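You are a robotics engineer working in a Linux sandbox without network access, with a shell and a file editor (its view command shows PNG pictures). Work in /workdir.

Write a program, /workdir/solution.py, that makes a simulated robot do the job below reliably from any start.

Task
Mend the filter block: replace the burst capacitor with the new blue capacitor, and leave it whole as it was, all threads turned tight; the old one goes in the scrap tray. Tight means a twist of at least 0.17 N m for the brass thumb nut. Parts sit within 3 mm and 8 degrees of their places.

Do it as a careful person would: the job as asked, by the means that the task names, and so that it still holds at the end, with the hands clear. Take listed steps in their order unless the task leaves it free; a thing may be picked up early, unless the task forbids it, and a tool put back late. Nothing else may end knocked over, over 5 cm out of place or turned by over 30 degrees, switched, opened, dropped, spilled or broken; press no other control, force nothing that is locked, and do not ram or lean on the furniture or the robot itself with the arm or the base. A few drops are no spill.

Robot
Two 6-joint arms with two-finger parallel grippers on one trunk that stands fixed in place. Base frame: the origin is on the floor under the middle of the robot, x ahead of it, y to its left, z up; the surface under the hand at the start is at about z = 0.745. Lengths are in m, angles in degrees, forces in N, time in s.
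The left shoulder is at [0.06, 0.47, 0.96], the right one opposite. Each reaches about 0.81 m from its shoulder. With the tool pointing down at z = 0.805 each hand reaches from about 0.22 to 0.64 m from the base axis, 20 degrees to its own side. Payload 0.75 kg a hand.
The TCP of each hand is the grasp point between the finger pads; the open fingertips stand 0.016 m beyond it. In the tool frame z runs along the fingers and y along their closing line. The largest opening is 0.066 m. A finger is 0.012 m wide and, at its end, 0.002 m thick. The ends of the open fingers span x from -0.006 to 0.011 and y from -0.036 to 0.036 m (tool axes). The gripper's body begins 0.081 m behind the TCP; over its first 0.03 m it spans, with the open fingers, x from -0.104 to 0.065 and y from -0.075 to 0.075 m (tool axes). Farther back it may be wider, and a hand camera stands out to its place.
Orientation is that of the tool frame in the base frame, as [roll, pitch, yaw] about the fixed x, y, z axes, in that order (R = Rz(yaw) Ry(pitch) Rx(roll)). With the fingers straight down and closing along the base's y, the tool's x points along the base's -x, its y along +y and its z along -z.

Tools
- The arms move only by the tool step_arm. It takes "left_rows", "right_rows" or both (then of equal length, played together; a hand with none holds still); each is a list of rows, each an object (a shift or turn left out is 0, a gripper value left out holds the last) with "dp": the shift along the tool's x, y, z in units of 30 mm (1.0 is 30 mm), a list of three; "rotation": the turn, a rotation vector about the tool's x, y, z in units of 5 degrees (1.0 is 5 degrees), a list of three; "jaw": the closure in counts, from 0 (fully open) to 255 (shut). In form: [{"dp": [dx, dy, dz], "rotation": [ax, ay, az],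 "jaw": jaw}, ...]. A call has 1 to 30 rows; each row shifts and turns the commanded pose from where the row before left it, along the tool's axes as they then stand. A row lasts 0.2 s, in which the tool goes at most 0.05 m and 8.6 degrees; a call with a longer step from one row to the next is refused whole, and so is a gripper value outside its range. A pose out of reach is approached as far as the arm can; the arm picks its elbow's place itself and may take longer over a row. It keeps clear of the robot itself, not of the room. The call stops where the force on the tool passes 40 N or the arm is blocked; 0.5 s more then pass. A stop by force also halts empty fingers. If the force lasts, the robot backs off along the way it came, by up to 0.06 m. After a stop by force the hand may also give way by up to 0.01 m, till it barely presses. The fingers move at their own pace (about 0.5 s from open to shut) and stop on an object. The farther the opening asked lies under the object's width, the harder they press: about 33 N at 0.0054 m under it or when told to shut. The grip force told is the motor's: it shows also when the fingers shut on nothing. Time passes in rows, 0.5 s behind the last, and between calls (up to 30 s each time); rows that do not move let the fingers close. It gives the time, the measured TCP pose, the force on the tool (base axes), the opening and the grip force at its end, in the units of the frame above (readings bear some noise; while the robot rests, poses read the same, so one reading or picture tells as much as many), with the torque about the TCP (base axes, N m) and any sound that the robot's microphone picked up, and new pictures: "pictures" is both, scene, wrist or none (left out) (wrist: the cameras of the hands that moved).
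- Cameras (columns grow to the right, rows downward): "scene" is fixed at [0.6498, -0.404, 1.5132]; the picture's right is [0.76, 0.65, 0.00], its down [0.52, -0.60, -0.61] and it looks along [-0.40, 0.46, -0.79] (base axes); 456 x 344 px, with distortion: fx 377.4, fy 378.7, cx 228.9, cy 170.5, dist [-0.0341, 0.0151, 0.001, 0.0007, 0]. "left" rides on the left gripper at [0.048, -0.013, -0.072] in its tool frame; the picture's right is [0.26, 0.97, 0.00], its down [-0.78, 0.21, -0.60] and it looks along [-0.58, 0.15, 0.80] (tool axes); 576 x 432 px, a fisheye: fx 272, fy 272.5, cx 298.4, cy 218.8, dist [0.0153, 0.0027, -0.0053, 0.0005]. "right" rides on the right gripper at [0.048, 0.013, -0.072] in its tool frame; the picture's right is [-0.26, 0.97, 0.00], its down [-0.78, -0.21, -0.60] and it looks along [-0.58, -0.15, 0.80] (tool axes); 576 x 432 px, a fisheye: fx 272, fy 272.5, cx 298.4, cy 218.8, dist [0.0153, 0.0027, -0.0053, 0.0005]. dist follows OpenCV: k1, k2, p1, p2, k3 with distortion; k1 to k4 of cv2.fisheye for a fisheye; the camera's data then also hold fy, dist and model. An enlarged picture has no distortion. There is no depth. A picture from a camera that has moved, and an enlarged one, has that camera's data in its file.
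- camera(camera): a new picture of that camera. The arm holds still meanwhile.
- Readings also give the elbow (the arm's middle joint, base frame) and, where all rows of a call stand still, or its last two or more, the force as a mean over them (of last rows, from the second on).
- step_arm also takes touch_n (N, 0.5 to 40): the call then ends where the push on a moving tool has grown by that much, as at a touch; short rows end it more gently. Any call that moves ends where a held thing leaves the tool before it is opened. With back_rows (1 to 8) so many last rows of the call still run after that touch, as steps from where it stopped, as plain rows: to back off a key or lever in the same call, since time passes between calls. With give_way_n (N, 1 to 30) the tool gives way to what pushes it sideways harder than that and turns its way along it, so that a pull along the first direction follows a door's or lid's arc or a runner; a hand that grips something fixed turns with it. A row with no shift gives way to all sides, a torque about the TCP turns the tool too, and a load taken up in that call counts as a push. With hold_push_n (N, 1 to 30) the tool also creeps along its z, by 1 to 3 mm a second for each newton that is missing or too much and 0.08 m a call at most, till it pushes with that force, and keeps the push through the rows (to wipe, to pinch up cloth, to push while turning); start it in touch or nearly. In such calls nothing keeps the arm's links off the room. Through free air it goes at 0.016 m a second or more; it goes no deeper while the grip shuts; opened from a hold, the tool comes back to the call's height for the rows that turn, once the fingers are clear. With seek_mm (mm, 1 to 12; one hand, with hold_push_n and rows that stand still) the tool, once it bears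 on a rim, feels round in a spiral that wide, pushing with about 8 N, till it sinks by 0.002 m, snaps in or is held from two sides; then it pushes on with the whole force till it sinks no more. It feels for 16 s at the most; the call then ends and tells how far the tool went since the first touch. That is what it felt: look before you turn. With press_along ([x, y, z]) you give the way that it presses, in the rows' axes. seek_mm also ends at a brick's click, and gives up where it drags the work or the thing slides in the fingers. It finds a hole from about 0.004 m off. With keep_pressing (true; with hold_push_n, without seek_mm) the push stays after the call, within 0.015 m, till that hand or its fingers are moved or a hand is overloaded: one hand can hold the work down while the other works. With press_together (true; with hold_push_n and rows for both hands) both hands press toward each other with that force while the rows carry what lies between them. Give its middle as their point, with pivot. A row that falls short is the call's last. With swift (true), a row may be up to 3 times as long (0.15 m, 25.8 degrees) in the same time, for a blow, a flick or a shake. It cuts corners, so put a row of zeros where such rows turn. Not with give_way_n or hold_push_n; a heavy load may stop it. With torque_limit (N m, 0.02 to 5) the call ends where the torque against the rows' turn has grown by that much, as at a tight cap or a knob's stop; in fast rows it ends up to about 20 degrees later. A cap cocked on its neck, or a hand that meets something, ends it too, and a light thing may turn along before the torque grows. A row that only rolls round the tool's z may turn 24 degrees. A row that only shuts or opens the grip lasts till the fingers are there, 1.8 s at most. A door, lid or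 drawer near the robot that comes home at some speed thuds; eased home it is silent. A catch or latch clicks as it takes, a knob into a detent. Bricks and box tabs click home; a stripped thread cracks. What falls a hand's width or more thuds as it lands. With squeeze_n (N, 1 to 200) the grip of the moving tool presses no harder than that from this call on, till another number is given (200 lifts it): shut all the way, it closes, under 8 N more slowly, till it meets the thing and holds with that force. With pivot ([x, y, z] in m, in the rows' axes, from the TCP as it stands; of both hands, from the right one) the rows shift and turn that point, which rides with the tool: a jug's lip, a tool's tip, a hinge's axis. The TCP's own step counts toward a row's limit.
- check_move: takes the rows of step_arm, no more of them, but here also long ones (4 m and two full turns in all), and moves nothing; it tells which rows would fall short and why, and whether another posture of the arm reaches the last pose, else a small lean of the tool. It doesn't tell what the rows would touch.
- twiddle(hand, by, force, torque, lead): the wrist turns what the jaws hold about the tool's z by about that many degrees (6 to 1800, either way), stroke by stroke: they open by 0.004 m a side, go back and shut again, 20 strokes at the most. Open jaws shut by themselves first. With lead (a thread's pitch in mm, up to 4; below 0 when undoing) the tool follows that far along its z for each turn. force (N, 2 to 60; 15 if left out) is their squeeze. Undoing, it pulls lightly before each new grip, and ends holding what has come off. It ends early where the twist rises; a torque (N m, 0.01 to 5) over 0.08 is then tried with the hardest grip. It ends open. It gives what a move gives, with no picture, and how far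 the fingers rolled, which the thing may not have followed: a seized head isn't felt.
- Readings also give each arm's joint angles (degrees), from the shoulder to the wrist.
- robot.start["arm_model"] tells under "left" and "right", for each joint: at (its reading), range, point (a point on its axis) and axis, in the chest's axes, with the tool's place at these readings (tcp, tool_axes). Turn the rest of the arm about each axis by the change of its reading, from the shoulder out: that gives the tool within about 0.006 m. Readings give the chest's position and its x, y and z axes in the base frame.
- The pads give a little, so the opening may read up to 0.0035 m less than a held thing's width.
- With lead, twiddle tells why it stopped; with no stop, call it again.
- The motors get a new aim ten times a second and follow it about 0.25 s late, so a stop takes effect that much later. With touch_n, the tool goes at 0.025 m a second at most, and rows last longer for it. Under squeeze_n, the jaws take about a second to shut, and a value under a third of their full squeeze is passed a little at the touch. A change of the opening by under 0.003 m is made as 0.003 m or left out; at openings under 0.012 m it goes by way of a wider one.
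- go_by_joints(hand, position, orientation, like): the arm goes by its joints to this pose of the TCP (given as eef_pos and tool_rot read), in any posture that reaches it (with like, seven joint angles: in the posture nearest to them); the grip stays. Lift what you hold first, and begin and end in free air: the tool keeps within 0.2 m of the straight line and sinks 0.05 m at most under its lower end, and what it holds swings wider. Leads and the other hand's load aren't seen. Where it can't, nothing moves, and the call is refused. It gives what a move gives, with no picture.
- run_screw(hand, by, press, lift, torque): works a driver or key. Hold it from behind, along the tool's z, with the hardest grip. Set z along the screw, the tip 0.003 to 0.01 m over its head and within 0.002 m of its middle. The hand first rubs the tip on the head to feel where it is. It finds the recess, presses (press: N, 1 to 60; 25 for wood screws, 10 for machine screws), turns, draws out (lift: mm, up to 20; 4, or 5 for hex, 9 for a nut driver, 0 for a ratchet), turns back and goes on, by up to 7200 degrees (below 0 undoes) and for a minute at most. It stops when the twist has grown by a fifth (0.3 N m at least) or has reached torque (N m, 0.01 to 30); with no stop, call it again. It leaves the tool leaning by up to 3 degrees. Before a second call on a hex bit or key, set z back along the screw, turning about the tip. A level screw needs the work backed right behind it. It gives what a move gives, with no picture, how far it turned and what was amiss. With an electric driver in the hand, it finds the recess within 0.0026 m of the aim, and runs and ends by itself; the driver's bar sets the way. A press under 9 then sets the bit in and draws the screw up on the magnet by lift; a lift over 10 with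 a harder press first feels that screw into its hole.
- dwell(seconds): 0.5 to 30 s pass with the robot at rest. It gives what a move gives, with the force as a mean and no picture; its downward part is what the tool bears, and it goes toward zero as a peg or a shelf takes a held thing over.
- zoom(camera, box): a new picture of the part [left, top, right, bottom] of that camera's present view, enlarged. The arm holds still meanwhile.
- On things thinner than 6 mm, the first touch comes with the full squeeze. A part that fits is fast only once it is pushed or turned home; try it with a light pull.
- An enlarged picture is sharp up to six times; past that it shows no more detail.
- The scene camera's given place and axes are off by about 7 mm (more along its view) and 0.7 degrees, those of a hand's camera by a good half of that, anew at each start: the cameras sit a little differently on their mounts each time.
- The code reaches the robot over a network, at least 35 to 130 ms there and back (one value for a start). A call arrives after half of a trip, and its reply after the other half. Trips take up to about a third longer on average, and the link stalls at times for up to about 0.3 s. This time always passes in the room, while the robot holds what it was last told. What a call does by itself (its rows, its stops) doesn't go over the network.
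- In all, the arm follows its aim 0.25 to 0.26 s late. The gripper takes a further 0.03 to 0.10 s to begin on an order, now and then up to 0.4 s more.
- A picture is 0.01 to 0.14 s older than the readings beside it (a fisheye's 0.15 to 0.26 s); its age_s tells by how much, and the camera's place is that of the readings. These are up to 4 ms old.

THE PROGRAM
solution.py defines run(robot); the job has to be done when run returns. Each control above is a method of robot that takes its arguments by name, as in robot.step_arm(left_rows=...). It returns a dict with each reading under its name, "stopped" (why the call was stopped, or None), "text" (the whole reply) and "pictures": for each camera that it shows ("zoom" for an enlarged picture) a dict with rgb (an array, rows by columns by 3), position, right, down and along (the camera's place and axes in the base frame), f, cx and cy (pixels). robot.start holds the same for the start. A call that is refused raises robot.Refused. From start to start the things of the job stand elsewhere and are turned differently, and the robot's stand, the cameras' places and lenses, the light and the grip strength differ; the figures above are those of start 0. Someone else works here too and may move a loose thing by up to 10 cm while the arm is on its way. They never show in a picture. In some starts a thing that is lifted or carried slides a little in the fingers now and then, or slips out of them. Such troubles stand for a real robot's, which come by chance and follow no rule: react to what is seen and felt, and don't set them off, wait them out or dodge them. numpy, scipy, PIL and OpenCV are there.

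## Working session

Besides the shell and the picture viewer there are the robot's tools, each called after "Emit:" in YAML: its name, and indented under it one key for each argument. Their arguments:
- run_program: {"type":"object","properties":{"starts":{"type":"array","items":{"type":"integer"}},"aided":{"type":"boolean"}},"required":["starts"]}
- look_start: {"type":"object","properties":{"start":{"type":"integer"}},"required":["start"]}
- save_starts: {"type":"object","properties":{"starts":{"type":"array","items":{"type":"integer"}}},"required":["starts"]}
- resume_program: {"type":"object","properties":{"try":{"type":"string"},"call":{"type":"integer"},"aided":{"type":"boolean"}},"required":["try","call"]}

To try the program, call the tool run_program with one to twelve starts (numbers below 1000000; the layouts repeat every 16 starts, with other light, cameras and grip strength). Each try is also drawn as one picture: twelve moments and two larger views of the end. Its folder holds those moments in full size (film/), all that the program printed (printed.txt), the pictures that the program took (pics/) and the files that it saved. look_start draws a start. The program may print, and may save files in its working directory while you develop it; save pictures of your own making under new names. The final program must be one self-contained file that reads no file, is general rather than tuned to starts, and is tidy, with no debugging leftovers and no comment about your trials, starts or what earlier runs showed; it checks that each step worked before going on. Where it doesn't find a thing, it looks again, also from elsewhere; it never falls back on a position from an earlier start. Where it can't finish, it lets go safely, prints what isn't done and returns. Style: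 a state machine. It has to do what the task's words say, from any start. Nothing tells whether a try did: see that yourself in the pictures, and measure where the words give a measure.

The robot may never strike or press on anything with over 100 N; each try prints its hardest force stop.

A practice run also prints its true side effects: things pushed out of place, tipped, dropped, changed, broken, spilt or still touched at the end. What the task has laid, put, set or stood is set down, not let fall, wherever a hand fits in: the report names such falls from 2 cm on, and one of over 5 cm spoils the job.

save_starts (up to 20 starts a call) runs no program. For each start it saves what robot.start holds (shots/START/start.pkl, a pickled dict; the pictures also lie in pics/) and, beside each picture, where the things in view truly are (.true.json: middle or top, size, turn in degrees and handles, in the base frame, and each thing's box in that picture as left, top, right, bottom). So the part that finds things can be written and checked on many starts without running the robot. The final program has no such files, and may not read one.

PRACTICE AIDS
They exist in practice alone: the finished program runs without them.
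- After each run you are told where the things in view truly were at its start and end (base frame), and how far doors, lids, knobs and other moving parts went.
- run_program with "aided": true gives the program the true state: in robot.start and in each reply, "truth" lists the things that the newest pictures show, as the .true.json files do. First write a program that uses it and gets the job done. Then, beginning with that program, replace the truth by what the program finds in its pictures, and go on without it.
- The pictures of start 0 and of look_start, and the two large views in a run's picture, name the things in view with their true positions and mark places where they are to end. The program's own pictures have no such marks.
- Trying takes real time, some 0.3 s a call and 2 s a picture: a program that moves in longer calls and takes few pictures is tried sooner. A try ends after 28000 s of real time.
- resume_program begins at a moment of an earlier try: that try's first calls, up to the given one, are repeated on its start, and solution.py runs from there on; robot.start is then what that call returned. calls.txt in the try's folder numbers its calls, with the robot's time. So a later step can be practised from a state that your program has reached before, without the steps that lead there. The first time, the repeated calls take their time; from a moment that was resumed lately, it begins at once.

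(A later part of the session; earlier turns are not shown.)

```bash
cd /workdir; cat src/10_geometry.py src/20_pictures.py
```

```text
"""Replace the burst capacitor of the filter block and close the block again.

Lengths are in mm and angles in degrees, and places are counted from the middle of the closed
cover's top, with x toward the choke.  The motor readings are too coarse for the job, so every fine
move is steered by fitting edge models of the parts to the pictures of the hand cameras.
"""
import itertools
import math
from collections import Counter
from contextlib import suppress

import cv2
import numpy as np
from scipy.ndimage import gaussian_filter1d, map_coordinates
from scipy.spatial.transform import Rotation

inv = np.linalg.inv
norm = np.linalg.norm
SAME = np.eye(4)
X, Y, UP = np.eye(3)


class Trouble(Exception):
    """A step did not work."""


# ---------------------------------------------------------------- rigid poses and solids

def pose(turn=None, place=(0, 0, 0)):
    m = np.eye(4)
    m[:3, 3] = place
    if turn is not None:
        m[:3, :3] = turn
    return m


def shift(x=0.0, y=0.0, z=0.0):
    return pose(place=(x, y, z))


def rot(vector):
    return Rotation.from_rotvec(vector, degrees=True).as_matrix()


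def rotvec(matrix):
    return Rotation.from_matrix(matrix[:3, :3]).as_rotvec(degrees=True)


def spin(angle, axis=UP):
    return pose(rot(angle * axis))


def apply(m, points):
    return np.asarray(points, float) @ m[:3, :3].T + m[:3, 3]


def difference(target, now):
    """The shift and the turn, in the outer frame's axes, that lead from one pose to another."""
    return np.r_[target[:3, 3] - now[:3, 3], rotvec(target[:3, :3] @ now[:3, :3].T)]


def displaced(m, six):
    return pose(rot(six[3:]) @ m[:3, :3], m[:3, 3] + six[:3])


def distance(a, b):
    """How far apart two poses are, as seen from above."""
    return norm(a[:2, 3] - b[:2, 3])


def from_axes(axes, place):
    u, _, v = np.linalg.svd(np.array(axes, float).T)
    return pose(u @ v, place)


def heading(m):
    return math.degrees(math.atan2(m[1, 0], m[0, 0]))


def lean(m):
    """How far the z axis of a pose is from plumb."""
    return math.degrees(math.acos(min(abs(m[2, 2]), 1.0)))


def wrap(angle, period=360.0):
    return (angle + period / 2) % period - period / 2


def downward(place, yaw=0.0):
    """A tool pose with the fingers down; at yaw 0 they close along y and the camera is at -x."""
    return pose(rot(yaw * UP) @ np.diag([-1.0, 1.0, -1.0]), place)


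class Solid:
    """A box between two corners, with its edges rounded."""

    def __init__(self, low, high, rounding=0.0, frame=SAME):
        self.low, self.high = np.array(low, float), np.array(high, float)
        self.rounding, self.frame, self.inward = rounding, frame, inv(frame)

    def moved(self, m):
        return Solid(self.low, self.high, self.rounding, m @ self.frame)

    def corners(self):
        return apply(self.frame, list(itertools.product(*zip(self.low, self.high))))

    def clearance(self, points):
        p = apply(self.inward, points)
        out = np.maximum(self.low - p, p - self.high) + self.rounding
        return norm(np.maximum(out, 0), axis=-1) + np.minimum(out.max(-1), 0) - self.rounding

    def top_at(self, place):
        """The height of its top, if it lies under or over this place."""
        top = apply(self.frame, (self.low + self.high) / 2)[2] + (self.high[2] - self.low[2]) / 2
        return top if self.clearance([*place[:2], top - self.rounding - 0.5]) < 0 else -math.inf

    def hides(self, points, eye):
        """Which of the points cannot be seen from the eye."""
        p = apply(self.inward, points)
        ray = apply(self.inward, eye) - p
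        ray = np.where(abs(ray) < 1e-6, 1e-6, ray)
        a, b = (self.low + self.rounding / 4 - p) / ray, (self.high - self.rounding / 4 - p) / ray
        enter, leave = np.minimum(a, b).max(1), np.maximum(a, b).min(1)
        return (leave > np.maximum(enter, 1.5 / norm(ray, axis=1))) & (enter < 1)


# ---------------------------------------------------------------- pictures and edge fitting

class Picture:
    """A picture with its lens and the camera pose that came with it."""

    def __init__(self, data, origin):
        self.rgb = np.asarray(data['rgb'], np.float32)
        self.focal = np.array([data['f'], data.get('fy', data['f'])])
        self.centre = np.array([data['cx'], data['cy']])
        self.fisheye = data.get('model') == 'fisheye'
        self.dist = data.get('dist')
        self.camera = inv(origin) @ from_axes([data['right'], data['down'], data['along']],
                                              1000 * np.array(data['position']))
        self.arm = self.tool = self.read_tool = self.gap = self.spread = None
        self.maps = {}

    def project(self, points):
        """Pixels of points that are given in the camera's frame."""
        p = np.asarray(points, float)
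        if self.fisheye:
            r = np.maximum(np.hypot(p[..., 0], p[..., 1]), 1e-9)
            t = np.arctan2(r, p[..., 2])
            flat = p[..., :2] * (t * np.polyval([*self.dist[::-1], 1], t * t) / r)[..., None]
        else:
            flat = p[..., :2] / np.maximum(p[..., 2:], 1e-3)
            if self.dist is not None:
                r2 = (flat ** 2).sum(-1, keepdims=True).clip(0, 2)
                flat = flat * (1 + self.dist[0] * r2 + self.dist[1] * r2 ** 2)
        return flat * self.focal + self.centre

    def pixels(self, points):
        return self.project(apply(inv(self.camera), points))

    def reduce(self, factor):
        """Make the picture coarser, so that knurls and lettering do not count as edges."""
        self.rgb = cv2.resize(self.rgb, None, fx=1 / factor, fy=1 / factor, interpolation=cv2.INTER_AREA)
        self.focal, self.centre, self.maps = self.focal / factor, (self.centre + 0.5) / factor - 0.5, {}

    def map(self, name):
        """A colour measure over the whole picture."""
        if name not in self.maps:
            self.maps[name] = MEASURES[name](*self.rgb.transpose(2, 0, 1))
        return self.maps[name]

    def sample(self, name, pixels):
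        return map_coordinates(self.map(name), [pixels[..., 1], pixels[..., 0]], order=1, cval=np.nan)

    def paint(self, name, bodies, border):
        """Make a map of where these convex bodies, given by their corners, are in the picture."""
        mask = np.zeros(self.rgb.shape[:2], np.uint8)
        for corners in bodies:
            if (apply(inv(self.camera), corners)[:, 2] > 0).all():
                cv2.fillConvexPoly(mask, cv2.convexHull(self.pixels(corners).clip(-9999, 9999).astype(np.int32)), 1)
        self.maps[name] = cv2.dilate(mask, np.ones((border, border), np.uint8)).astype(np.float32)

    def under_fingers(self, pixels):
        if self.tool is None:
            return np.zeros(pixels.shape[:-1], bool)
        if 'fingers' not in self.maps:
            fingers = [apply(self.tool, (FINGER_SOLID + [0, self.gap / 2, 0]) * [1, side, 1]) for side in (-1, 1)]
            self.paint('fingers', [np.vstack(pair) for finger in fingers for pair in zip(finger, finger[1:])], 7)
        return self.sample('fingers', pixels) > 0


MEASURES = {
    'warm': lambda r, g, b: (r - b) / (r + b + 30),
    'blue': lambda r, g, b: (b - r) / (r + b + 30),
    'yellow': lambda r, g, b: (np.minimum(r, g) - b) / (np.minimum(r, g) + b + 30),
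    'red': lambda r, g, b: (r - np.maximum(g, b)) / (r + np.maximum(g, b) + 30),
    'dark': lambda r, g, b: -0.3 * np.log(np.maximum(np.maximum(r, g), b) + 20),
    'light': lambda r, g, b: 0.3 * np.log(r + 20),
}


class Edges:
    """Points along edges of a part.  Seen from the camera, the colour measure of each point is
    higher on the left of its direction than on the right."""

    def __init__(self, points, directions, measures):
        self.points, self.directions = np.asarray(points, float), np.asarray(directions, float)
        self.measures = np.broadcast_to(measures, len(self.points))

    def __add__(self, other):
        return Edges(np.vstack([self.points, other.points]), np.vstack([self.directions, other.directions]),
                     np.concatenate([self.measures, other.measures]))

    def __getitem__(self, keep):
        return Edges(self.points[keep], self.directions[keep], self.measures[keep])

    def __neg__(self):
        return Edges(self.points, -self.directions, self.measures)

    def moved(self, m):
        return Edges(apply(m, self.points), self.directions @ m[:3, :3].T, self.measures)

    def unhidden(self, eye, solids):
        hidden = np.zeros(len(self.points), bool)
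        for solid in solids:
            hidden |= solid.hides(self.points, eye)
        return self[~hidden]

    def outline(self, eye, depth=None, slant=0.0):
        """What is seen of an upright body that has this anticlockwise rim: the far side of the rim,
        where the line of sight passes it with at least this slant, and, if its depth is given, the
        near side of its foot."""
        near = ((eye - self.points) * (np.cross(self.directions, UP) + slant * UP)).sum(1) > 0
        return self[~near] if depth is None else self[~near] + self[near].moved(shift(z=-depth))


def segment(a, b, measure, step=2.0, margin=1.5):
    a, b = np.array(a, float), np.array(b, float)
    length = norm(b - a)
    along = np.linspace(margin, length - margin, max(2, int(length / step)))
    direction = (b - a) / length
    return Edges(a + along[:, None] * direction, np.tile(direction, (len(along), 1)), measure)


def rectangle(x0, x1, y0, y1, z, measure, step=2.0, margin=2.0):
    corners = [(x0, y0, z), (x1, y0, z), (x1, y1, z), (x0, y1, z)]
    sides = [segment(corners[i], corners[(i + 1) % 4], measure, step, margin) for i in range(4)]
    return sides[0] + sides[1] + sides[2] + sides[3]


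def circle(centre, radius, measure, count=48, first=0.0, sweep=2 * math.pi):
    a = first + (np.arange(count) + 0.5) * sweep / count
    radial = np.c_[np.cos(a), np.sin(a), 0 * a]
    return Edges(np.array(centre) + radius * radial, np.cross(UP, radial), measure)


def edge_pixels(picture, to_camera, edges):
    """Where the edges fall in the picture, and their unit normals toward the higher measure."""
    at = picture.project(apply(to_camera, edges.points))
    along = picture.project(apply(to_camera, edges.points + 0.1 * edges.directions)) - at
    along /= norm(along, axis=1)[:, None] + 1e-12
    return at, along[:, ::-1] * [1, -1]


def sample_edges(picture, edges, pixels):
    values = np.empty(pixels.shape[:-1], np.float32)
    for name in set(edges.measures):
        values[edges.measures == name] = picture.sample(name, pixels[edges.measures == name])
    return values


def in_view(picture, to_camera, edges, past_fingers=True):
    local = apply(to_camera, edges.points)
    at = picture.project(local)
    size = np.array(picture.rgb.shape[1::-1])
    seen = (local[:, 2] > 0.42 * norm(local, axis=1)) & (at > 7).all(1) & (at < size - 8).all(1)
    if past_fingers:
        seen &= ~picture.under_fingers(at)
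    return edges[seen]


def across(at, normal, offsets):
    """Pixels on three lines that cross an edge at each of its points."""
    along = normal[:, ::-1] * [-1, 1]
    return [(at + k * along)[:, None] + offsets[:, None] * normal[:, None] for k in (-1.5, 0, 1.5)]


def peak_offset(offsets, values, scores):
    """For each row, where its values peak near the best score."""
    i, rows = scores.argmax(1).clip(1, len(offsets) - 2), np.arange(len(values))
    a, b, c = values[rows, i - 1], values[rows, i], values[rows, i + 1]
    return (offsets[i] + 0.25 * ((a - c) / np.minimum(a - 2 * b + c, -1e-9)).clip(-1, 1))[:, None]


def find_steps(picture, to_camera, edges, reach):
    """For each edge point the best step in its colour measure within reach (pixels) across it."""
    at, normal = edge_pixels(picture, to_camera, edges)
    offsets = np.arange(-reach - 3, reach + 3.01, 0.5)
    profile = sum(sample_edges(picture, edges, line) for line in across(at, normal, offsets)) / 3
    slope = np.nan_to_num(2 * gaussian_filter1d(profile, 1.8, axis=1, order=1))
    peak = np.zeros_like(slope)
    peak[:, 3:-3] = (slope[:, 3:-3] >= slope[:, 2:-4]) & (slope[:, 3:-3] > slope[:, 4:-2])
    score = peak * slope * np.exp(-0.5 * (offsets / reach) ** 2)
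    at = at + peak_offset(offsets, slope, score) * normal
    return np.where((edges.measures == 'dark')[:, None], at, sharpened(picture, at, normal)), normal, score.max(1) > 0.008


def sharpened(picture, at, normal):
    """Blur shifts a step in a colour ratio toward its darker side; the plain colour change stays put."""
    offsets = np.arange(-6, 6.01, 0.5)
    profile = np.dstack([sum(map_coordinates(channel, line.T[::-1], order=1).T for line in across(at, normal, offsets))
                         for channel in picture.rgb.transpose(2, 0, 1)])
    slope = gaussian_filter1d(profile - profile.mean(2, keepdims=True), 1.8, axis=1, order=1)
    change = (slope * slope[:, offsets == 0]).sum(2)
    return at + peak_offset(offsets, change, np.where(abs(offsets) <= 2, change, -np.inf)) * normal


class Fit:
    """The pose of a part that best explains a picture.

    model(eye) gives the edges that can be seen from eye, both in the part's frame.  slack tells how
    far the guess may be off along the part's axes and about them, through pivot.  share is the worst
    part of the edges that was found, over all directions of shift; spread is the uncertainty left."""

    def __init__(self, picture, model, guess, slack, pivot=(0, 0, 0), reaches=(16, 10, 6, 3, 3), past_fingers=True):
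        start = inv(picture.camera) @ guess
        slack = np.maximum(np.array(slack, float), 1e-3)

        def placed(v):
            turn = rot(v[3:])
            return start @ pose(turn, v[:3] + pivot - turn @ pivot)

        six = np.zeros(6)
        self.pose, self.share, self.spread = guess, 0.0, slack
        for reach in reaches:
            to_camera = placed(six)
            edges = in_view(picture, to_camera, model(inv(to_camera)[:3, 3]), past_fingers)
            if len(edges.points) < 20:
                return
            targets, normal, found = find_steps(picture, to_camera, edges, reach)

            def misses(v):
                return ((picture.project(apply(placed(v), edges.points)) - targets) * normal).sum(1)

            for scale in (reach / 2, reach / 3, reach / 5, reach / 5):
                miss = misses(six)
                slope = np.array([misses(six + d) - miss for d in 1e-3 * np.eye(6)]).T / 1e-3
                weight = found / (1 + (miss / scale) ** 2) ** 2 / (2 * scale) ** 2
                normal_matrix = slope.T @ (slope * weight[:, None]) + np.diag(slack ** -2)
                six = six - np.linalg.solve(normal_matrix, slope.T @ (weight * miss) + six / slack ** 2)
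        pixels_per_mm = picture.focal[0] / norm(apply(to_camera, edges.points), axis=1)
        self.edges, self.good = edges, found & (abs(misses(six)) < np.maximum(1.2, 0.25 * pixels_per_mm))
        self.pose = picture.camera @ placed(six)
        self.spread = np.sqrt(np.diag(inv(normal_matrix)))
        pull = slope[:, :2] / (norm(slope[:, :2], axis=1)[:, None] + 1e-9)
        shares = np.linalg.solve(pull.T @ pull + np.eye(2), pull[self.good].T @ pull[self.good])
        self.share = float(np.linalg.eigvals(shares).real.min())


def contrast(picture, edges, poses, width):
    """For each pose of a part, how well its edges part high from low colour measures."""
    scores = []
    for m in poses:
        at, normal = edge_pixels(picture, inv(picture.camera) @ m, edges)
        sides = sample_edges(picture, edges, at[:, None] + normal[:, None] * np.array([[width], [-width]]))
        scores.append(np.nan_to_num(sides[:, 0] - sides[:, 1]).clip(-0.15, 0.15).mean())
    return np.array(scores)


def search(picture, model, guess, slack, span, enough=0.7, **options):
    """Like Fit, for a guess that may be off by up to span along the part's x and y."""
    best = Fit(picture, model, guess, slack, **options)
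    if best.share >= enough:
        return best
    to_camera = inv(picture.camera) @ guess
    edges = in_view(picture, to_camera, model(inv(to_camera)[:3, 3]), options.get('past_fingers', True))
    if len(edges.points) < 20:
        return best
    step = span / 6
    grid = np.mgrid[-6:7, -6:7].reshape(2, -1).T * step
    depth = np.median(norm(apply(to_camera, edges.points), axis=1))
    scores = contrast(picture, edges, [guess @ shift(*g) for g in grid], max(3.0, step * picture.focal[0] / depth))
    for _ in range(4):
        top = grid[scores.argmax()]
        scores[norm(grid - top, axis=1) < 1.5 * step] = -1
        fit = Fit(picture, model, guess @ shift(*top), slack, **options)
        if fit.share > best.share + 0.05:
            best = fit
        if best.share >= enough:
            break
    return best


def colours(picture, measure, points):
    """A colour measure at points of the room; nan where they are not in view."""
    local = apply(inv(picture.camera), points)
    at = picture.project(local)
    values = picture.sample(measure, at)
    values[(local[..., 2] < 0.42 * norm(local, axis=-1)) | picture.under_fingers(at)] = np.nan
    return values


def level_grid(x0, x1, y0, y1, z, cell):
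    x, y = np.mgrid[x0:x1 + cell / 2:cell, y0:y1 + cell / 2:cell]
    return np.dstack([x, y, np.full(x.shape, z, float)])


def likely_poses(picture, patches, area, height, yaws, count=6, frame=SAME):
    """Poses, level in an area of the frame, at which the patches (measure, x0, x1, y0, y1) of a part
    stand out from what lies around them, with their scores, best first."""
    cell = 2.0
    grid = apply(frame, level_grid(*area, height, cell))
    half = cell * math.ceil(max(math.hypot(max(-x0, x1), max(-y0, y1)) + 14 for _, x0, x1, y0, y1 in patches) / cell)
    near = level_grid(-half, half, -half, half, 0, cell)
    scores = np.zeros((len(yaws), *grid.shape[:2]), np.float32)
    for measure, x0, x1, y0, y1 in patches:
        plan = colours(picture, measure, grid)
        if np.isnan(plan).all():
            return []
        plan = np.nan_to_num(plan - np.nanmedian(plan)).clip(0)
        if 'known' in picture.maps:
            plan[colours(picture, 'known', grid) > 0] = 0
        for k, yaw in enumerate(yaws):
            out = Solid((x0, y0, -99), (x1, y1, 99), frame=spin(yaw)).clearance(near)
            inside, around = out <= 0, (out > 4) & (out < 12)
            kernel = inside / inside.sum() - 1.2 * around / around.sum()
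            scores[k] += cv2.filter2D(plan, -1, kernel.astype(np.float32), borderType=cv2.BORDER_CONSTANT)
    found = []
    for _ in range(count):
        k, i, j = np.unravel_index(scores.argmax(), scores.shape)
        found.append((scores[k, i, j], pose(frame[:3, :3], grid[i, j]) @ spin(yaws[k])))
        scores[:, max(i - 9, 0):i + 10, max(j - 9, 0):j + 10] = -9
    return found
```

```bash
cd /workdir; cat src/30_parts.py
```

```text
# ---------------------------------------------------------------- the hand and the block

OPEN = 66.0
TIP = 16.0                      # the fingertips stand so far beyond the TCP
# Cross-sections of a finger from its tip up, with y counted from its inner face.
FINGER_SOLID = np.array([[(x0, 0, z), (x1, 0, z), (x1, y, z), (x0, y, z)] for x0, x1, y, z in (
    (-1.5, 9.5, 1.5, 16), (-4.5, 13.5, 9, -4), (-7, 19, 18, -25), (-9, 24, 34, -33), (-12, 24, 45, -55))], float)
FINGER_POINTS = np.array([(1 - u) * a + u * b for a, b in zip(FINGER_SOLID, FINGER_SOLID[1:]) for u in (0, 0.33, 0.67)])
FINGER_POINTS = np.vstack([*FINGER_POINTS, *(FINGER_POINTS + np.roll(FINGER_POINTS, 1, axis=1)) / 2,
                           *itertools.product((-6,), (0, 1.5), (TIP, 10, 4))])      # the last are the pad's
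BODY = Solid((-104, -75, -140), (65, 75, -81))
BODY_POINTS = np.vstack([*level_grid(-104, 64, -72, 72, -81, 24), *level_grid(36, 68, -32, 32, -62, 16)])

TABLE_Z, BOARD_Z, PLATE_Z, DECK_Z = -73.0, -61.0, -37.5, -35.6
BLOCK_HEIGHT = 745.0 - TABLE_Z  # over the floor
BOARD = (-97.0, 123.0, -310.0, 310.0)
STUD_Y, STUD_TOP = 64.0, 12.0
SLOTS, SLOT_Z = (-38.0, 0.0, 38.0), -21.0
PITCH, THREAD = 1.0, 5.5        # a nut leaves its thread so high over the cover

GROUND = [Solid((-999, -999, -200), (999, 999, TABLE_Z)), Solid((*BOARD[::2], -200), (*BOARD[1::2], BOARD_Z))]
CHOKE = Solid((57, -30, -40), (90, 30, 6))
STUDS = [Solid((-3, y - 3, DECK_Z), (3, y + 3, STUD_TOP), 3) for y in (-STUD_Y, STUD_Y)]
CLUTTER = Solid((135, -999, -200), (999, 999, 0))       # the other things on the table
CLIPS = Solid((-22, -50, DECK_Z), (22, 50, -23.5))      # bear a capacitor that is not pushed home
FIXTURES = [Solid((-40, -100, BOARD_Z), (96, 100, PLATE_Z), 2), CHOKE, *STUDS,
            *(Solid((x - 3, -52, DECK_Z), (x + 3, 52, -14)) for x in (-17, 17)),                        # clips
            *(Solid((-52, y - 27, BOARD_Z), (108, y + 27, -54)) for y in (-85, 85)),                    # cleats
            *(Solid((x - 3.5, 155, BOARD_Z), (x + 3.5, 185, -41)) for x in (28, 59.5))]                 # cradle

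LABEL = rectangle(-13, 13, -35.05, 35.05, 0.3, 'warm')
DECK = rectangle(-34, 34, -82, 82, -36.9, 'warm', 3, 3)
PLATE = rectangle(-40, 96, -100, 100, -40.6, 'blue', 3, 4)


def finger_edges(gap):
    """The outlines of both fingertips, in the tool's frame."""
    sides = []
    for y, flare in ((-gap / 2, -8.7), (gap / 2, 8.7)):
        sides.append(segment((-4.3, y, -4), (-1, y, TIP), 'dark', 1, 1) + segment((-1, y, TIP), (9, y, TIP), 'dark', 1, 1)
                     + segment((9.5, y, TIP), (13.6, y + flare, -4), 'dark', 1, 4))
    return sides[0] + -sides[1]


def camera_mount(picture, gap, guess):
    """The camera's pose in the tool's frame, by the outlines of the fingertips, or None."""
    frame = pose(guess[:3, :3], (4, 0, TIP))
    edges, start = finger_edges(gap).moved(inv(frame)), picture.camera @ inv(guess) @ frame
    for step, count in ((2.0, 8), (0.7, 4)):
        offsets = np.mgrid[-count:count + 1, -count:count + 1, -count:count + 1:2].reshape(3, -1).T
        poses = [start @ shift(*step * offset) for offset in offsets]
        start = poses[contrast(picture, edges, poses, step * picture.focal[0] / 100).argmax()]
    fit = Fit(picture, lambda eye: edges, start, (6, 6, 6, 0.5, 0.5, 0.5), reaches=(6, 4, 3, 3), past_fingers=False)
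    return frame @ inv(fit.pose) @ picture.camera if fit.share > 0.55 else None


def block_edges(eye, solids, cover=None):
    """The edges by which the block is known, with the label if the cover's pose is given."""
    edges = DECK.outline(eye, 1.1) + PLATE.outline(eye, slant=0.22)
    return (edges if cover is None else edges + LABEL.moved(cover)).unhidden(eye, [CHOKE, *solids])


def find_block(picture):
    """The closed block, wherever it is in the picture, or None."""
    area = (0, 800, -500, 500)
    for _, guess in likely_poses(picture, Cover.patches, area, 0, range(-90, 90, 10), 3):
        for turn in (0, 180):
            label = Fit(picture, lambda eye: LABEL, guess @ spin(turn), (10, 10, 20, 1, 1, 10), reaches=(8, 5, 3))
            if label.share > 0.4:
                fit = search(picture, lambda eye: block_edges(eye, Cover.solids, SAME), label.pose, (10, 10, 10, 4, 4, 4), 6)
                if fit.share > 0.55:
                    return fit.pose
    return None


# ---------------------------------------------------------------- the loose parts

class Part:
    """A loose part: how it looks, how it is held, and where it is.

    rest: the height of its origin over what it lies on; patches: coloured areas at the height
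    patch_z, and tints: their least colour measures; pinch: the point between the pads, in the part's frame and in the tool's; width and
    opening: the gap when it is held and before; lift: how far it has to go straight up or down."""

    twists = (0,)                           # the turns that its patches leave in doubt
    play = (1, 1, 10)                       # how far it may be turned from where it is expected
    grip_offsets = (0,)                     # how far along the fingers' width it may be held off its middle
    tumbles, sway = (), None                # other ways to lie than level, and how far it may be turned from them
    middle, size = (0, 0, 0), 25.0
    margin = 5.0                            # how far inside the board's edge it is laid
    small = True                            # whether it can lie on other parts

    def __init__(self, name, home=None):
        self.name, self.home = name, home
        self.pose = home
        self.seated, self.lost, self.tumbled = home is not None, home is None, False
        self.arm = self.held = None         # the arm that holds it, and its pose in that arm's tool

    @property
    def place(self):
        return self.pose if self.arm is None else self.arm.pose @ self.held

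    def lay(self, at):
        """Note that it lies loose at this pose."""
        self.pose, self.arm, self.seated, self.lost, self.tumbled = at, None, False, False, False

    def seat(self, at):
        """Note that it is part of the block again."""
        self.lay(at)
        self.seated = True

    def looks_right(self, picture, at):
        """Whether the picture has its colours at this pose."""
        seen = [colours(picture, measure, apply(at, level_grid(*box, self.patch_z, 2))) for measure, *box in self.patches]
        return all((values > tint).sum() > 0.2 * np.isfinite(values).sum() for values, tint in zip(seen, self.tints))

    def showy(self):
        """The corners of that of it which could be taken for another part."""
        return apply(self.place, np.vstack([solid.corners() for solid in self.solids]))

    def alike(self, at):
        """The poses that cannot be told from this one."""
        return [at]

    def ways_down(self, spot):
        """The poses in which it may be let go at a spot."""
        return self.alike(spot)

    def grips(self):
        """The tool poses, in the part's frame, in which it can be held."""
        in_part, in_tool = self.pinch
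        return [shift(*in_part) @ spin(yaw) @ shift(offset) @ spin(angle, Y) @ downward((0, 0, 0)) @ inv(shift(*in_tool))
                for offset in self.grip_offsets for yaw in self.grip_yaws for angle in (0, -6, 6, -12, 12, -18, 18)]


class Nut(Part):
    rest, patch_z, yaws, play = 0.0, 8.0, (0,), (1, 1, 0)
    patches, tints = [('yellow', -8, 8, -8, 8)], [0.32]
    solids = [Solid((-12.5, -12.5, 0), (12.5, 12.5, 11), 4)]
    pinch, grip_yaws = ((0, 0, 5.5), (0, 0, 14)), (0,)
    width, opening, lift = 23.0, 38.0, 18.0
    middle, size, sway = (0, 0, 5.5), 14.0, (20, 20, 20)
    tumbles = [SAME] + [shift(z=11) @ spin(yaw) @ spin(tilt, Y) @ shift(z=-5.5)
                        for tilt, sweep in ((90, 180), (35, 360)) for yaw in range(0, sweep, sweep // 6)]
    OVER = shift(z=11) @ spin(180, X)

    def __init__(self, name, home):
        super().__init__(name, home)
        self.turns = 0.0                    # by which it is undone
        self.tight, self.cocked, self.upside_down = True, False, False

    @property
    def height(self):
        return min(max(self.turns * PITCH, 0.0), THREAD)

    def edges(self, eye):
        if eye[2] < 5.5:
            return self.edges(apply(self.OVER, eye)).moved(self.OVER)
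        rim, hole = circle((0, 0, 10.7), 12.6, 'yellow'), circle((0, 0, 11), 3.2, 'dark' if self.arm is None else 'red', 16)
        edges = rim.outline(eye, 10.4)
        for sign in (-1, 1):
            angle = math.atan2(eye[1], eye[0]) + sign * math.acos(12.6 / max(norm(eye[:2]), 12.7))
            side = segment((12.6, 0, 0), (12.6, 0, 11), 'yellow', 1.2).moved(spin(math.degrees(angle)))
            edges = edges + (side if sign > 0 else -side)[:8 * (norm(eye[:2]) > eye[2])]
        return edges + hole[:16 * (eye[2] > 0.4 * norm(eye))]

    def alike(self, at):
        x, y, _ = at[:3, 2] * math.copysign(1, at[2, 2])
        tilt = spin(math.degrees(math.atan2(y, x))) @ spin(lean(at), Y) if lean(at) > 6 else SAME
        return [shift(*apply(at, self.middle)) @ tilt @ spin(yaw) @ shift(z=-5.5) for yaw in range(0, 360, 30)]

    def ways_down(self, spot):
        """One that was picked up on its rim is let go so tilted that it topples over."""
        level = self.alike(spot)
        return level + [at @ shift(z=13) @ spin(tilt, Y) @ shift(z=-5.5) for at in level for tilt in (-55, 55)]

    def grips(self):
        return super().grips() + [shift(z=5.5) @ spin(angle, Y) @ downward((0, 0, 0)) @ shift(-3, 0, -10)
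                                  for angle in (-90, -70, 70, 90)]


class Cover(Part):
    rest, patch_z, yaws, small = 36.0, 0.0, range(-90, 90, 10), False
    patches, tints = [('yellow', -12, 12, -34, 34)], [0.32]
    solids = [Solid((-29, -76, -36), (29, 76, 0), 2)]
    pinch, grip_yaws = ((0, 0, -9), (2, 0, 9)), (-90, 90)
    width, opening, lift, margin = 57.5, OPEN, 30.0, -12.0
    tumbles, sway, size = [shift(z=10) @ spin(tilt, Y) for tilt in (0, -22, 22)], (15, 15, 10), 70.0

    def lay(self, at):
        super().lay(at @ spin(180 * (abs(wrap(heading(at) - heading(self.place))) > 90)))

    def showy(self):
        return apply(self.place, LABEL.points * 1.05)

    def edges(self, eye):
        return LABEL + circle((0, -STUD_Y, 0), 3.5, 'dark', 12) + circle((0, STUD_Y, 0), 3.5, 'dark', 12)


class Capacitor(Part):
    """Its x axis points to the red end."""
    rest, patch_z, yaws, play = 11.0, 7.0, range(0, 360, 15), (0, 2, 10)
    solids = [Solid((-25, -11, -11), (25, 11, 11), 11)]
    pinch, grip_yaws, grip_offsets = ((0, 0, 0), (2, 0, 10)), (0, 180), (0, -8, 8, -14, 14)
    width, opening, lift = 21.0, 31.0, 25.0
    tumbles = [shift(z=3) @ spin(yaw) @ spin(tilt, Y) for tilt in (0, -20, 20) for yaw in (0, -25, 25, 180)]
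    sway, tints = (0, 15, 12), [0.12, 0.25]

    def __init__(self, name, colour, home=None):
        super().__init__(name, home)
        self.colour = colour

    @property
    def patches(self):
        return [(self.colour, -19, 13, -9, 9), ('red', 15, 21, -9, 9)]

    def edges(self, eye):
        def rim(x, radius, measure):
            """A ring round the axis, and where the side, the chamfer and the end face the eye along it."""
            ring = circle((0, 0, x), radius, measure, 28).moved(pose([[0, 0, 1], [1, 0, 0], [0, 1, 0]]))
            ray = eye - ring.points
            outward, beyond = (ray * ring.points)[:, 1:].sum(1) / radius, ray[:, 0] * np.sign(x)
            return ring if x < 0 else -ring, outward > 0, 0.4 * outward + beyond > 0, beyond > 0

        ring, side, _, _ = rim(15, 11, 'red')
        edges = -ring[side]
        for sign, measure in ((1, 'red'), (-1, self.colour)):
            ring, side, chamfer, _ = rim(sign * 20, 11, measure)
            edges = edges + ring[side & ~chamfer] + -ring[chamfer & ~side]
            ring, _, chamfer, end = rim(sign * 21, 8.4, measure)
            edges = edges + (ring[chamfer] if sign < 0 else ring[chamfer & ~end] + -ring[end & ~chamfer])
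        middle, half = math.atan2(eye[2], eye[1]), math.acos(min(11 / math.hypot(eye[1], eye[2]), 0.9))
        for sign in (-1, 1):
            y, z = 11 * math.cos(middle + sign * half), 11 * math.sin(middle + sign * half)
            side = segment((-19, y, z), (13, y, z), self.colour, 1.5) + segment((15, y, z), (20, y, z), 'red', 1.5, 1)
            edges = edges + (side if sign > 0 else -side)
        return edges

    def alike(self, at):
        return [at @ spin(angle, X) for angle in (0, -4, 4, -8, 8, -12, 12, -16, 16, -20, 20)]


class Tray(Part):
    """Its origin lies in the middle of its floor."""
    rest, patch_z, yaws, twists, small = 4.0, 10.0, range(-90, 90, 10), (0, 90), False
    patches = [('red', -44, 44, -54, 54)]
    solids = [Solid((-50, -60, -4), (-45, 60, 21)), Solid((45, -60, -4), (50, 60, 21)),
              Solid((-50, -60, -4), (50, -55, 21)), Solid((-50, 55, -4), (50, 60, 21)), Solid((-50, -60, -4), (50, 60, 0))]
    RIM = rectangle(-49, 49, -58, 58, 21.5, 'red', 3, 8)

    def edges(self, eye):
        return self.RIM.outline(eye, 21.5)
```

```bash
cd /workdir; cat src/40_arm.py
```

```text
# ---------------------------------------------------------------- the arms

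FRICTION = np.array([0.25, 0.72, 0.28, 0.05, 0.13, 0.15])   # how far each joint trails its aim
EASY_SPAN, MAX_SPAN = 588.0, 597.0                          # from the shoulder to the wrist
TRUNK = 235.0                                               # the wrist keeps so far from the robot's axis
LIGHT_GRIP, FULL_GRIP = 15, 200                             # N
MAX_ROLL, MAX_LEAN = 160.0, 42.0                            # of the last joint, and of the tool from plumb


def closure(gap):
    return int(round(255 * (1 - gap / OPEN)))


class Link:
    """The robot, with its newest readings."""

    def __init__(self, robot):
        self.robot, self.start, self.readings = robot, robot.start, robot.start
        self.origin = shift(z=BLOCK_HEIGHT)
        self.heard = ''

    def call(self, name, **arguments):
        try:
            reply = getattr(self.robot, name)(**arguments)
        except self.robot.Refused as refusal:
            raise Trouble(f'{name} was refused: {refusal}') from None
        if 'left_eef_pos' in reply:
            self.readings = reply
        self.heard += str(reply.get('heard', ''))
        return reply


class Arm:
    """One arm.  Its poses are true ones: the readings, put right by what the camera last saw."""

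    def __init__(self, link, name):
        self.link, self.name = link, name
        self.side = 1 if name == 'left' else -1
        model = link.start['arm_model'][name]
        chest = inv(link.origin) @ shift(*1000 * np.array(link.start['chest position']))
        self.chest, self.used = chest[:3, 3], [0, 1, 3, 4, 5, 6]
        self.zero = np.array(model['at'])[self.used]
        self.axes = np.array(model['axis'])[self.used] @ chest[:3, :3].T
        self.axes /= norm(self.axes, axis=1)[:, None]
        self.points = apply(chest, 1000 * np.array(model['point'])[self.used])
        self.tool_at_zero = chest @ from_axes(model['tool_axes'], 1000 * np.array(model['tcp']))
        self.wrist = apply(inv(self.tool_at_zero), self.points[4])
        self.roll_sense = np.sign(self.axes[5] @ self.tool_at_zero[:3, 2])
        self.lens = Picture(link.start['pictures'][name], link.origin)
        self.told_mount = inv(self.read_pose(link.start)) @ self.lens.camera
        self.mount, self.mounts = self.told_mount, [camera_mount(self.lens, self.gap, self.told_mount)]
        self.home = inv(link.origin) @ downward((290, self.side * 390, BLOCK_HEIGHT + 150))
        self.calibrated, self.sightings = False, []
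        self.error = np.zeros(6)
        self.lead = np.zeros(6)

    # readings

    def reading(self, key):
        return np.array(self.link.readings[f'{self.name}_{key}'])

    def read_pose(self, readings):
        turn = Rotation.from_euler('xyz', readings[f'{self.name}_tool_rot'], degrees=True).as_matrix()
        return inv(self.link.origin) @ pose(turn, 1000 * np.array(readings[f'{self.name}_eef_pos']))

    @property
    def pose(self):
        return displaced(self.read_pose(self.link.readings), self.error)

    @property
    def joints(self):
        return self.reading('joint angles')[self.used]

    @property
    def gap(self):
        return 1000 * float(self.reading('finger_gap'))

    @property
    def twist(self):
        """The torque that resists a clockwise turn of the tool, with the wrist's own friction."""
        along = (self.link.origin @ self.read_pose(self.link.readings))[:3, 2]
        return -float(self.reading('wrist_torque') @ along)

    # kinematics

    def forward(self, joints):
        """The tool's pose at these joint angles, and how it changes with each of them."""
        m, axes, points = np.eye(4), [], []
        for axis, point, angle in zip(self.axes, self.points, joints - self.zero):
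            axes.append(m[:3, :3] @ axis)
            points.append(apply(m, point))
            turn = rot(axis * angle)
            m = m @ pose(turn, point - turn @ point)
        m = m @ self.tool_at_zero
        return m, np.c_[np.radians(np.cross(axes, m[:3, 3] - np.array(points))), axes].T

    def inverse(self, target, joints):
        for _ in range(25):
            now, slope = self.forward(joints)
            miss = difference(target, now)
            if norm(miss) < 0.01:
                return joints
            step = np.linalg.solve(slope, miss)
            joints = joints + step / max(1.0, abs(step).max() / 15)
        raise Trouble(f'the {self.name} hand cannot reach its goal')

    def span(self, target):
        return norm(apply(displaced(target, -self.error), self.wrist) - self.points[1])

    def wrist_joints(self, target):
        """The angles of the last two joints at a pose: the wrist's bend and its roll."""
        outward = apply(target, self.wrist) - self.points[1]
        upper, fore, span = norm(self.points[2] - self.points[1]), norm(self.points[4] - self.points[2]), norm(outward)
        dip = math.degrees(math.acos(min((fore ** 2 + span ** 2 - upper ** 2) / (2 * fore * span), 1)))
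        side = np.cross(UP, outward)
        x, y, z = rot(dip * side / norm(side)) @ outward @ target[:3, :3] / span
        return math.degrees(math.acos(z)), self.roll_sense * math.degrees(math.atan2(y, -x))

    def least_wound(self, targets):
        return min(targets, key=lambda target: abs(self.wrist_joints(target)[1]))

    def eased(self, target, span=EASY_SPAN):
        """The pose, leant toward the shoulder as far as the arm needs to reach it."""
        axis = np.cross(UP, self.points[1] - target[:3, 3])
        for angle in np.arange(0, 45, 0.5):
            leant = pose(rot(angle * axis / norm(axis)) @ target[:3, :3], target[:3, 3])
            if self.span(leant) <= span:
                return leant
        raise Trouble(f'the {self.name} hand cannot reach its goal')

    # moves

    def step(self, rows, **options):
        """Play rows; gives the reason if they were stopped."""
        for first in range(0, len(rows), 30):
            stopped = self.link.call('step_arm', **{f'{self.name}_rows': rows[first:first + 30]}, **options)['stopped']
            if stopped:
                self.lead = np.zeros(6)
                return stopped
        return None

    def play(self, path, jaw=None, rest=0, **options):
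        """Go through these joint angles, a row each, with each aim led by the joint's friction."""
        start = before = self.joints
        lead, rows = self.lead, []
        aim = self.forward(before + lead)[0]
        for joints in path:
            moves = abs(joints - before) > 0.02
            lead = np.where(moves, np.sign(joints - before) * FRICTION, lead)
            before, new_aim = np.where(moves, joints, before), self.forward(joints + lead)[0]
            step = inv(aim) @ new_aim
            rows.append({'dp': list(step[:3, 3] / 30), 'rotation': list(rotvec(step) / 5)})
            aim = new_aim
        rows += [{'dp': [0, 0, 0]} for _ in range(rest)]
        if jaw is not None:
            rows[0]['jaw'] = closure(jaw)
        stopped = self.step(rows, **options)
        if stopped:
            return stopped
        moved = self.joints - start
        plain = (abs(moved) > 0.15) & (len(path) <= 2)
        self.lead = np.where(plain, np.sign(moved) * FRICTION, lead)
        return None

    def path(self, target, step):
        """Joint angles along the straight way to a pose."""
        joints = self.joints
        start = self.forward(joints)[0]
        way = difference(displaced(target, -self.error), self.read_pose(self.link.readings))
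        end = rot(way[3:]) @ start[:3, :3]
        axis = np.cross(start[:3, 2], end[:, 2])
        tilt = axis * math.degrees(math.atan2(norm(axis), start[:3, 2] @ end[:, 2])) / (norm(axis) + 1e-12)
        wound = self.roll_sense * (self.wrist_joints(target)[1] - joints[5])
        roll = wound + wrap(heading(start[:3, :3].T @ rot(-tilt) @ end) - wound)
        count = math.ceil(max(norm(way[:3]) / step, (abs(roll) + norm(tilt)) / 7.0, 1e-6))
        path = []
        for part in np.arange(1, count + 1) / count:
            turn = rot(part * tilt) @ start[:3, :3] @ rot(part * roll * UP)
            joints = self.inverse(pose(turn, start[:3, 3] + part * way[:3]), joints)
            path.append(joints)
        return path

    def move(self, target, step=30.0, **options):
        """Go straight to a pose; gives the reason if the move was stopped."""
        return self.play(self.path(target, step), **options)

    def go(self, target, step=30.0, **options):
        """Go straight to a pose through free air."""
        stopped = self.move(target, step, **options)
        if stopped:
            raise Trouble(f'the {self.name} hand was stopped: {stopped}')

    def settle(self, target, within, height=2.5, tries=5):
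        """Creep up on a pose.  The big joints move in jerks, so the wrist does as much as it can."""
        weights = 1 / np.array([within, within, height, 1.6 * within, 1.6 * within, 1.1 * within])
        for _ in range(tries):
            miss = difference(target, self.pose) * weights
            if max(norm(miss[:2]), abs(miss[2]), norm(miss[3:5]), abs(miss[5])) < 1:
                return
            joints = self.joints
            slope = self.forward(joints)[1] * weights[:, None]
            options = []
            for big in ((), (0,), (2,), (1,), (0, 2), (0, 1), (1, 2), (0, 1, 2)):
                free, step = [*big, 3, 4, 5], np.zeros(6)
                step[free] = 0.9 * np.linalg.lstsq(slope[:, free], miss, rcond=None)[0]
                take_up = abs(np.sign(step) * FRICTION - self.lead) * abs(np.sign(step)) * norm(slope[:3], axis=0)
                options.append((norm(slope @ step - miss) ** 2 + norm(0.08 * take_up) ** 2 + 0.4 * len(big), step))
            step = min(options, key=lambda option: option[0])[1]
            if abs(step).max() > 3:
                self.go(target, 8, rest=1)
            else:
                self.play([joints + step / 2, joints + step], rest=1)

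    def sink(self, depth, step=2.0, **options):
        """Go straight down from where the hand is."""
        return self.move(shift(z=-depth) @ self.pose, step, **options)

    def rise(self, height, step=10.0, **options):
        return self.move(self.eased(shift(z=height) @ self.pose, MAX_SPAN), step, **options)

    def press(self, force, seek=None):
        """Push down with a force, feeling round for a hole if seek is given, and go slack again."""
        options = {} if seek is None else {'seek_mm': seek}
        self.step([{'dp': [0, 0, 0]}] * (2 if seek else 10), hold_push_n=force, press_along=list(-self.pose[2, :3]),
                  **options)
        self.lead = np.zeros(6)
        self.slacken(-1)

    def slacken(self, sense):
        """End a pull (sense 1) or a push by a touch stop, which puts the aim back to where the hand is."""
        self.move(shift(z=8 * sense) @ self.pose, 1, touch_n=0.5)

    def roll(self, angle, rise=0.0, step=23.5, **options):
        """Turn the tool about its own axis, clockwise from behind, while it moves up by rise."""
        count = max(1, math.ceil(abs(angle) / step))
        rows = [{'dp': [0, 0, -rise / 30 / count], 'rotation': [0, 0, angle / count / 5]} for _ in range(count)]
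        return self.step(rows, **options)

    def roll_left(self, sense):
        """The roll that takes the last joint to the end of its travel, clockwise for sense 1."""
        return sense * MAX_ROLL - self.roll_sense * self.joints[5]

    def grip(self, gap, force=None):
        options = {} if force is None else {'squeeze_n': force}
        self.step([{'jaw': closure(gap)}], **options)
        return self.gap

    # pictures

    def picture(self, around=None):
        """A picture from the hand's camera, enlarged to these points if they are given."""
        if around is None:
            data = self.link.call('camera', camera=self.name)['pictures'][self.name]
        else:
            at = self.lens.project(apply(inv(self.pose @ self.mount), around))
            size = np.array(self.lens.rgb.shape[1::-1])
            half = np.clip(np.ptp(at, axis=0).max() / 2 + 10, 48, 170)
            middle = ((at.min(0) + at.max(0)) / 2).clip(half, size - half)
            box = [int(v) for v in (*(middle - half), *(middle + half))]
            data = self.link.call('zoom', camera=self.name, box=box)['pictures']['zoom']
        picture = Picture(data, self.link.origin)
        picture.read_tool = picture.camera @ inv(self.told_mount)
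        picture.arm, picture.gap = self, self.gap
        self.place_camera(picture)
        return picture

    def close_up(self, at, radius):
        """A picture of what lies so far round a pose, just as fine as the edge models are."""
        picture = self.picture(apply(at, circle((0, 0, 0), radius, None).points))
        picture.reduce(max(1, round(picture.focal[0] / norm(picture.camera[:3, 3] - at[:3, 3]) / 2.6)))
        return picture

    def place_camera(self, picture):
        picture.tool = displaced(picture.read_tool, self.error)
        picture.camera = picture.tool @ self.mount

    def calibrate(self):
        """Find from the open fingertips how the camera sits on the hand.  Two pictures have to agree."""
        picture = self.picture(apply(self.pose, finger_edges(self.gap).points))
        mount = camera_mount(picture, self.gap, self.told_mount)
        if mount is not None:
            self.calibrated = any(other is not None and norm((mount - other)[:3, 3]) < 1.5 for other in self.mounts)
            self.mount = mount
            self.mounts.append(mount)

    def correct(self, picture, block):
        """Put the readings right, given where the block was seen."""
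        self.error = difference(inv(block) @ picture.tool, picture.read_tool)
        self.place_camera(picture)
        self.sightings.insert(0, (picture.tool, picture.spread, self.error))

    def recall(self, target):
        """The readings' error changes with the posture: take up the one that was best seen near a pose."""
        def doubt(sighting):
            return norm(difference(target, sighting[0]) * [1, 1, 1, 0.6, 0.6, 0.6]) + 50 * sighting[1]
        if self.sightings:
            self.error = min(self.sightings, key=doubt)[2]
```

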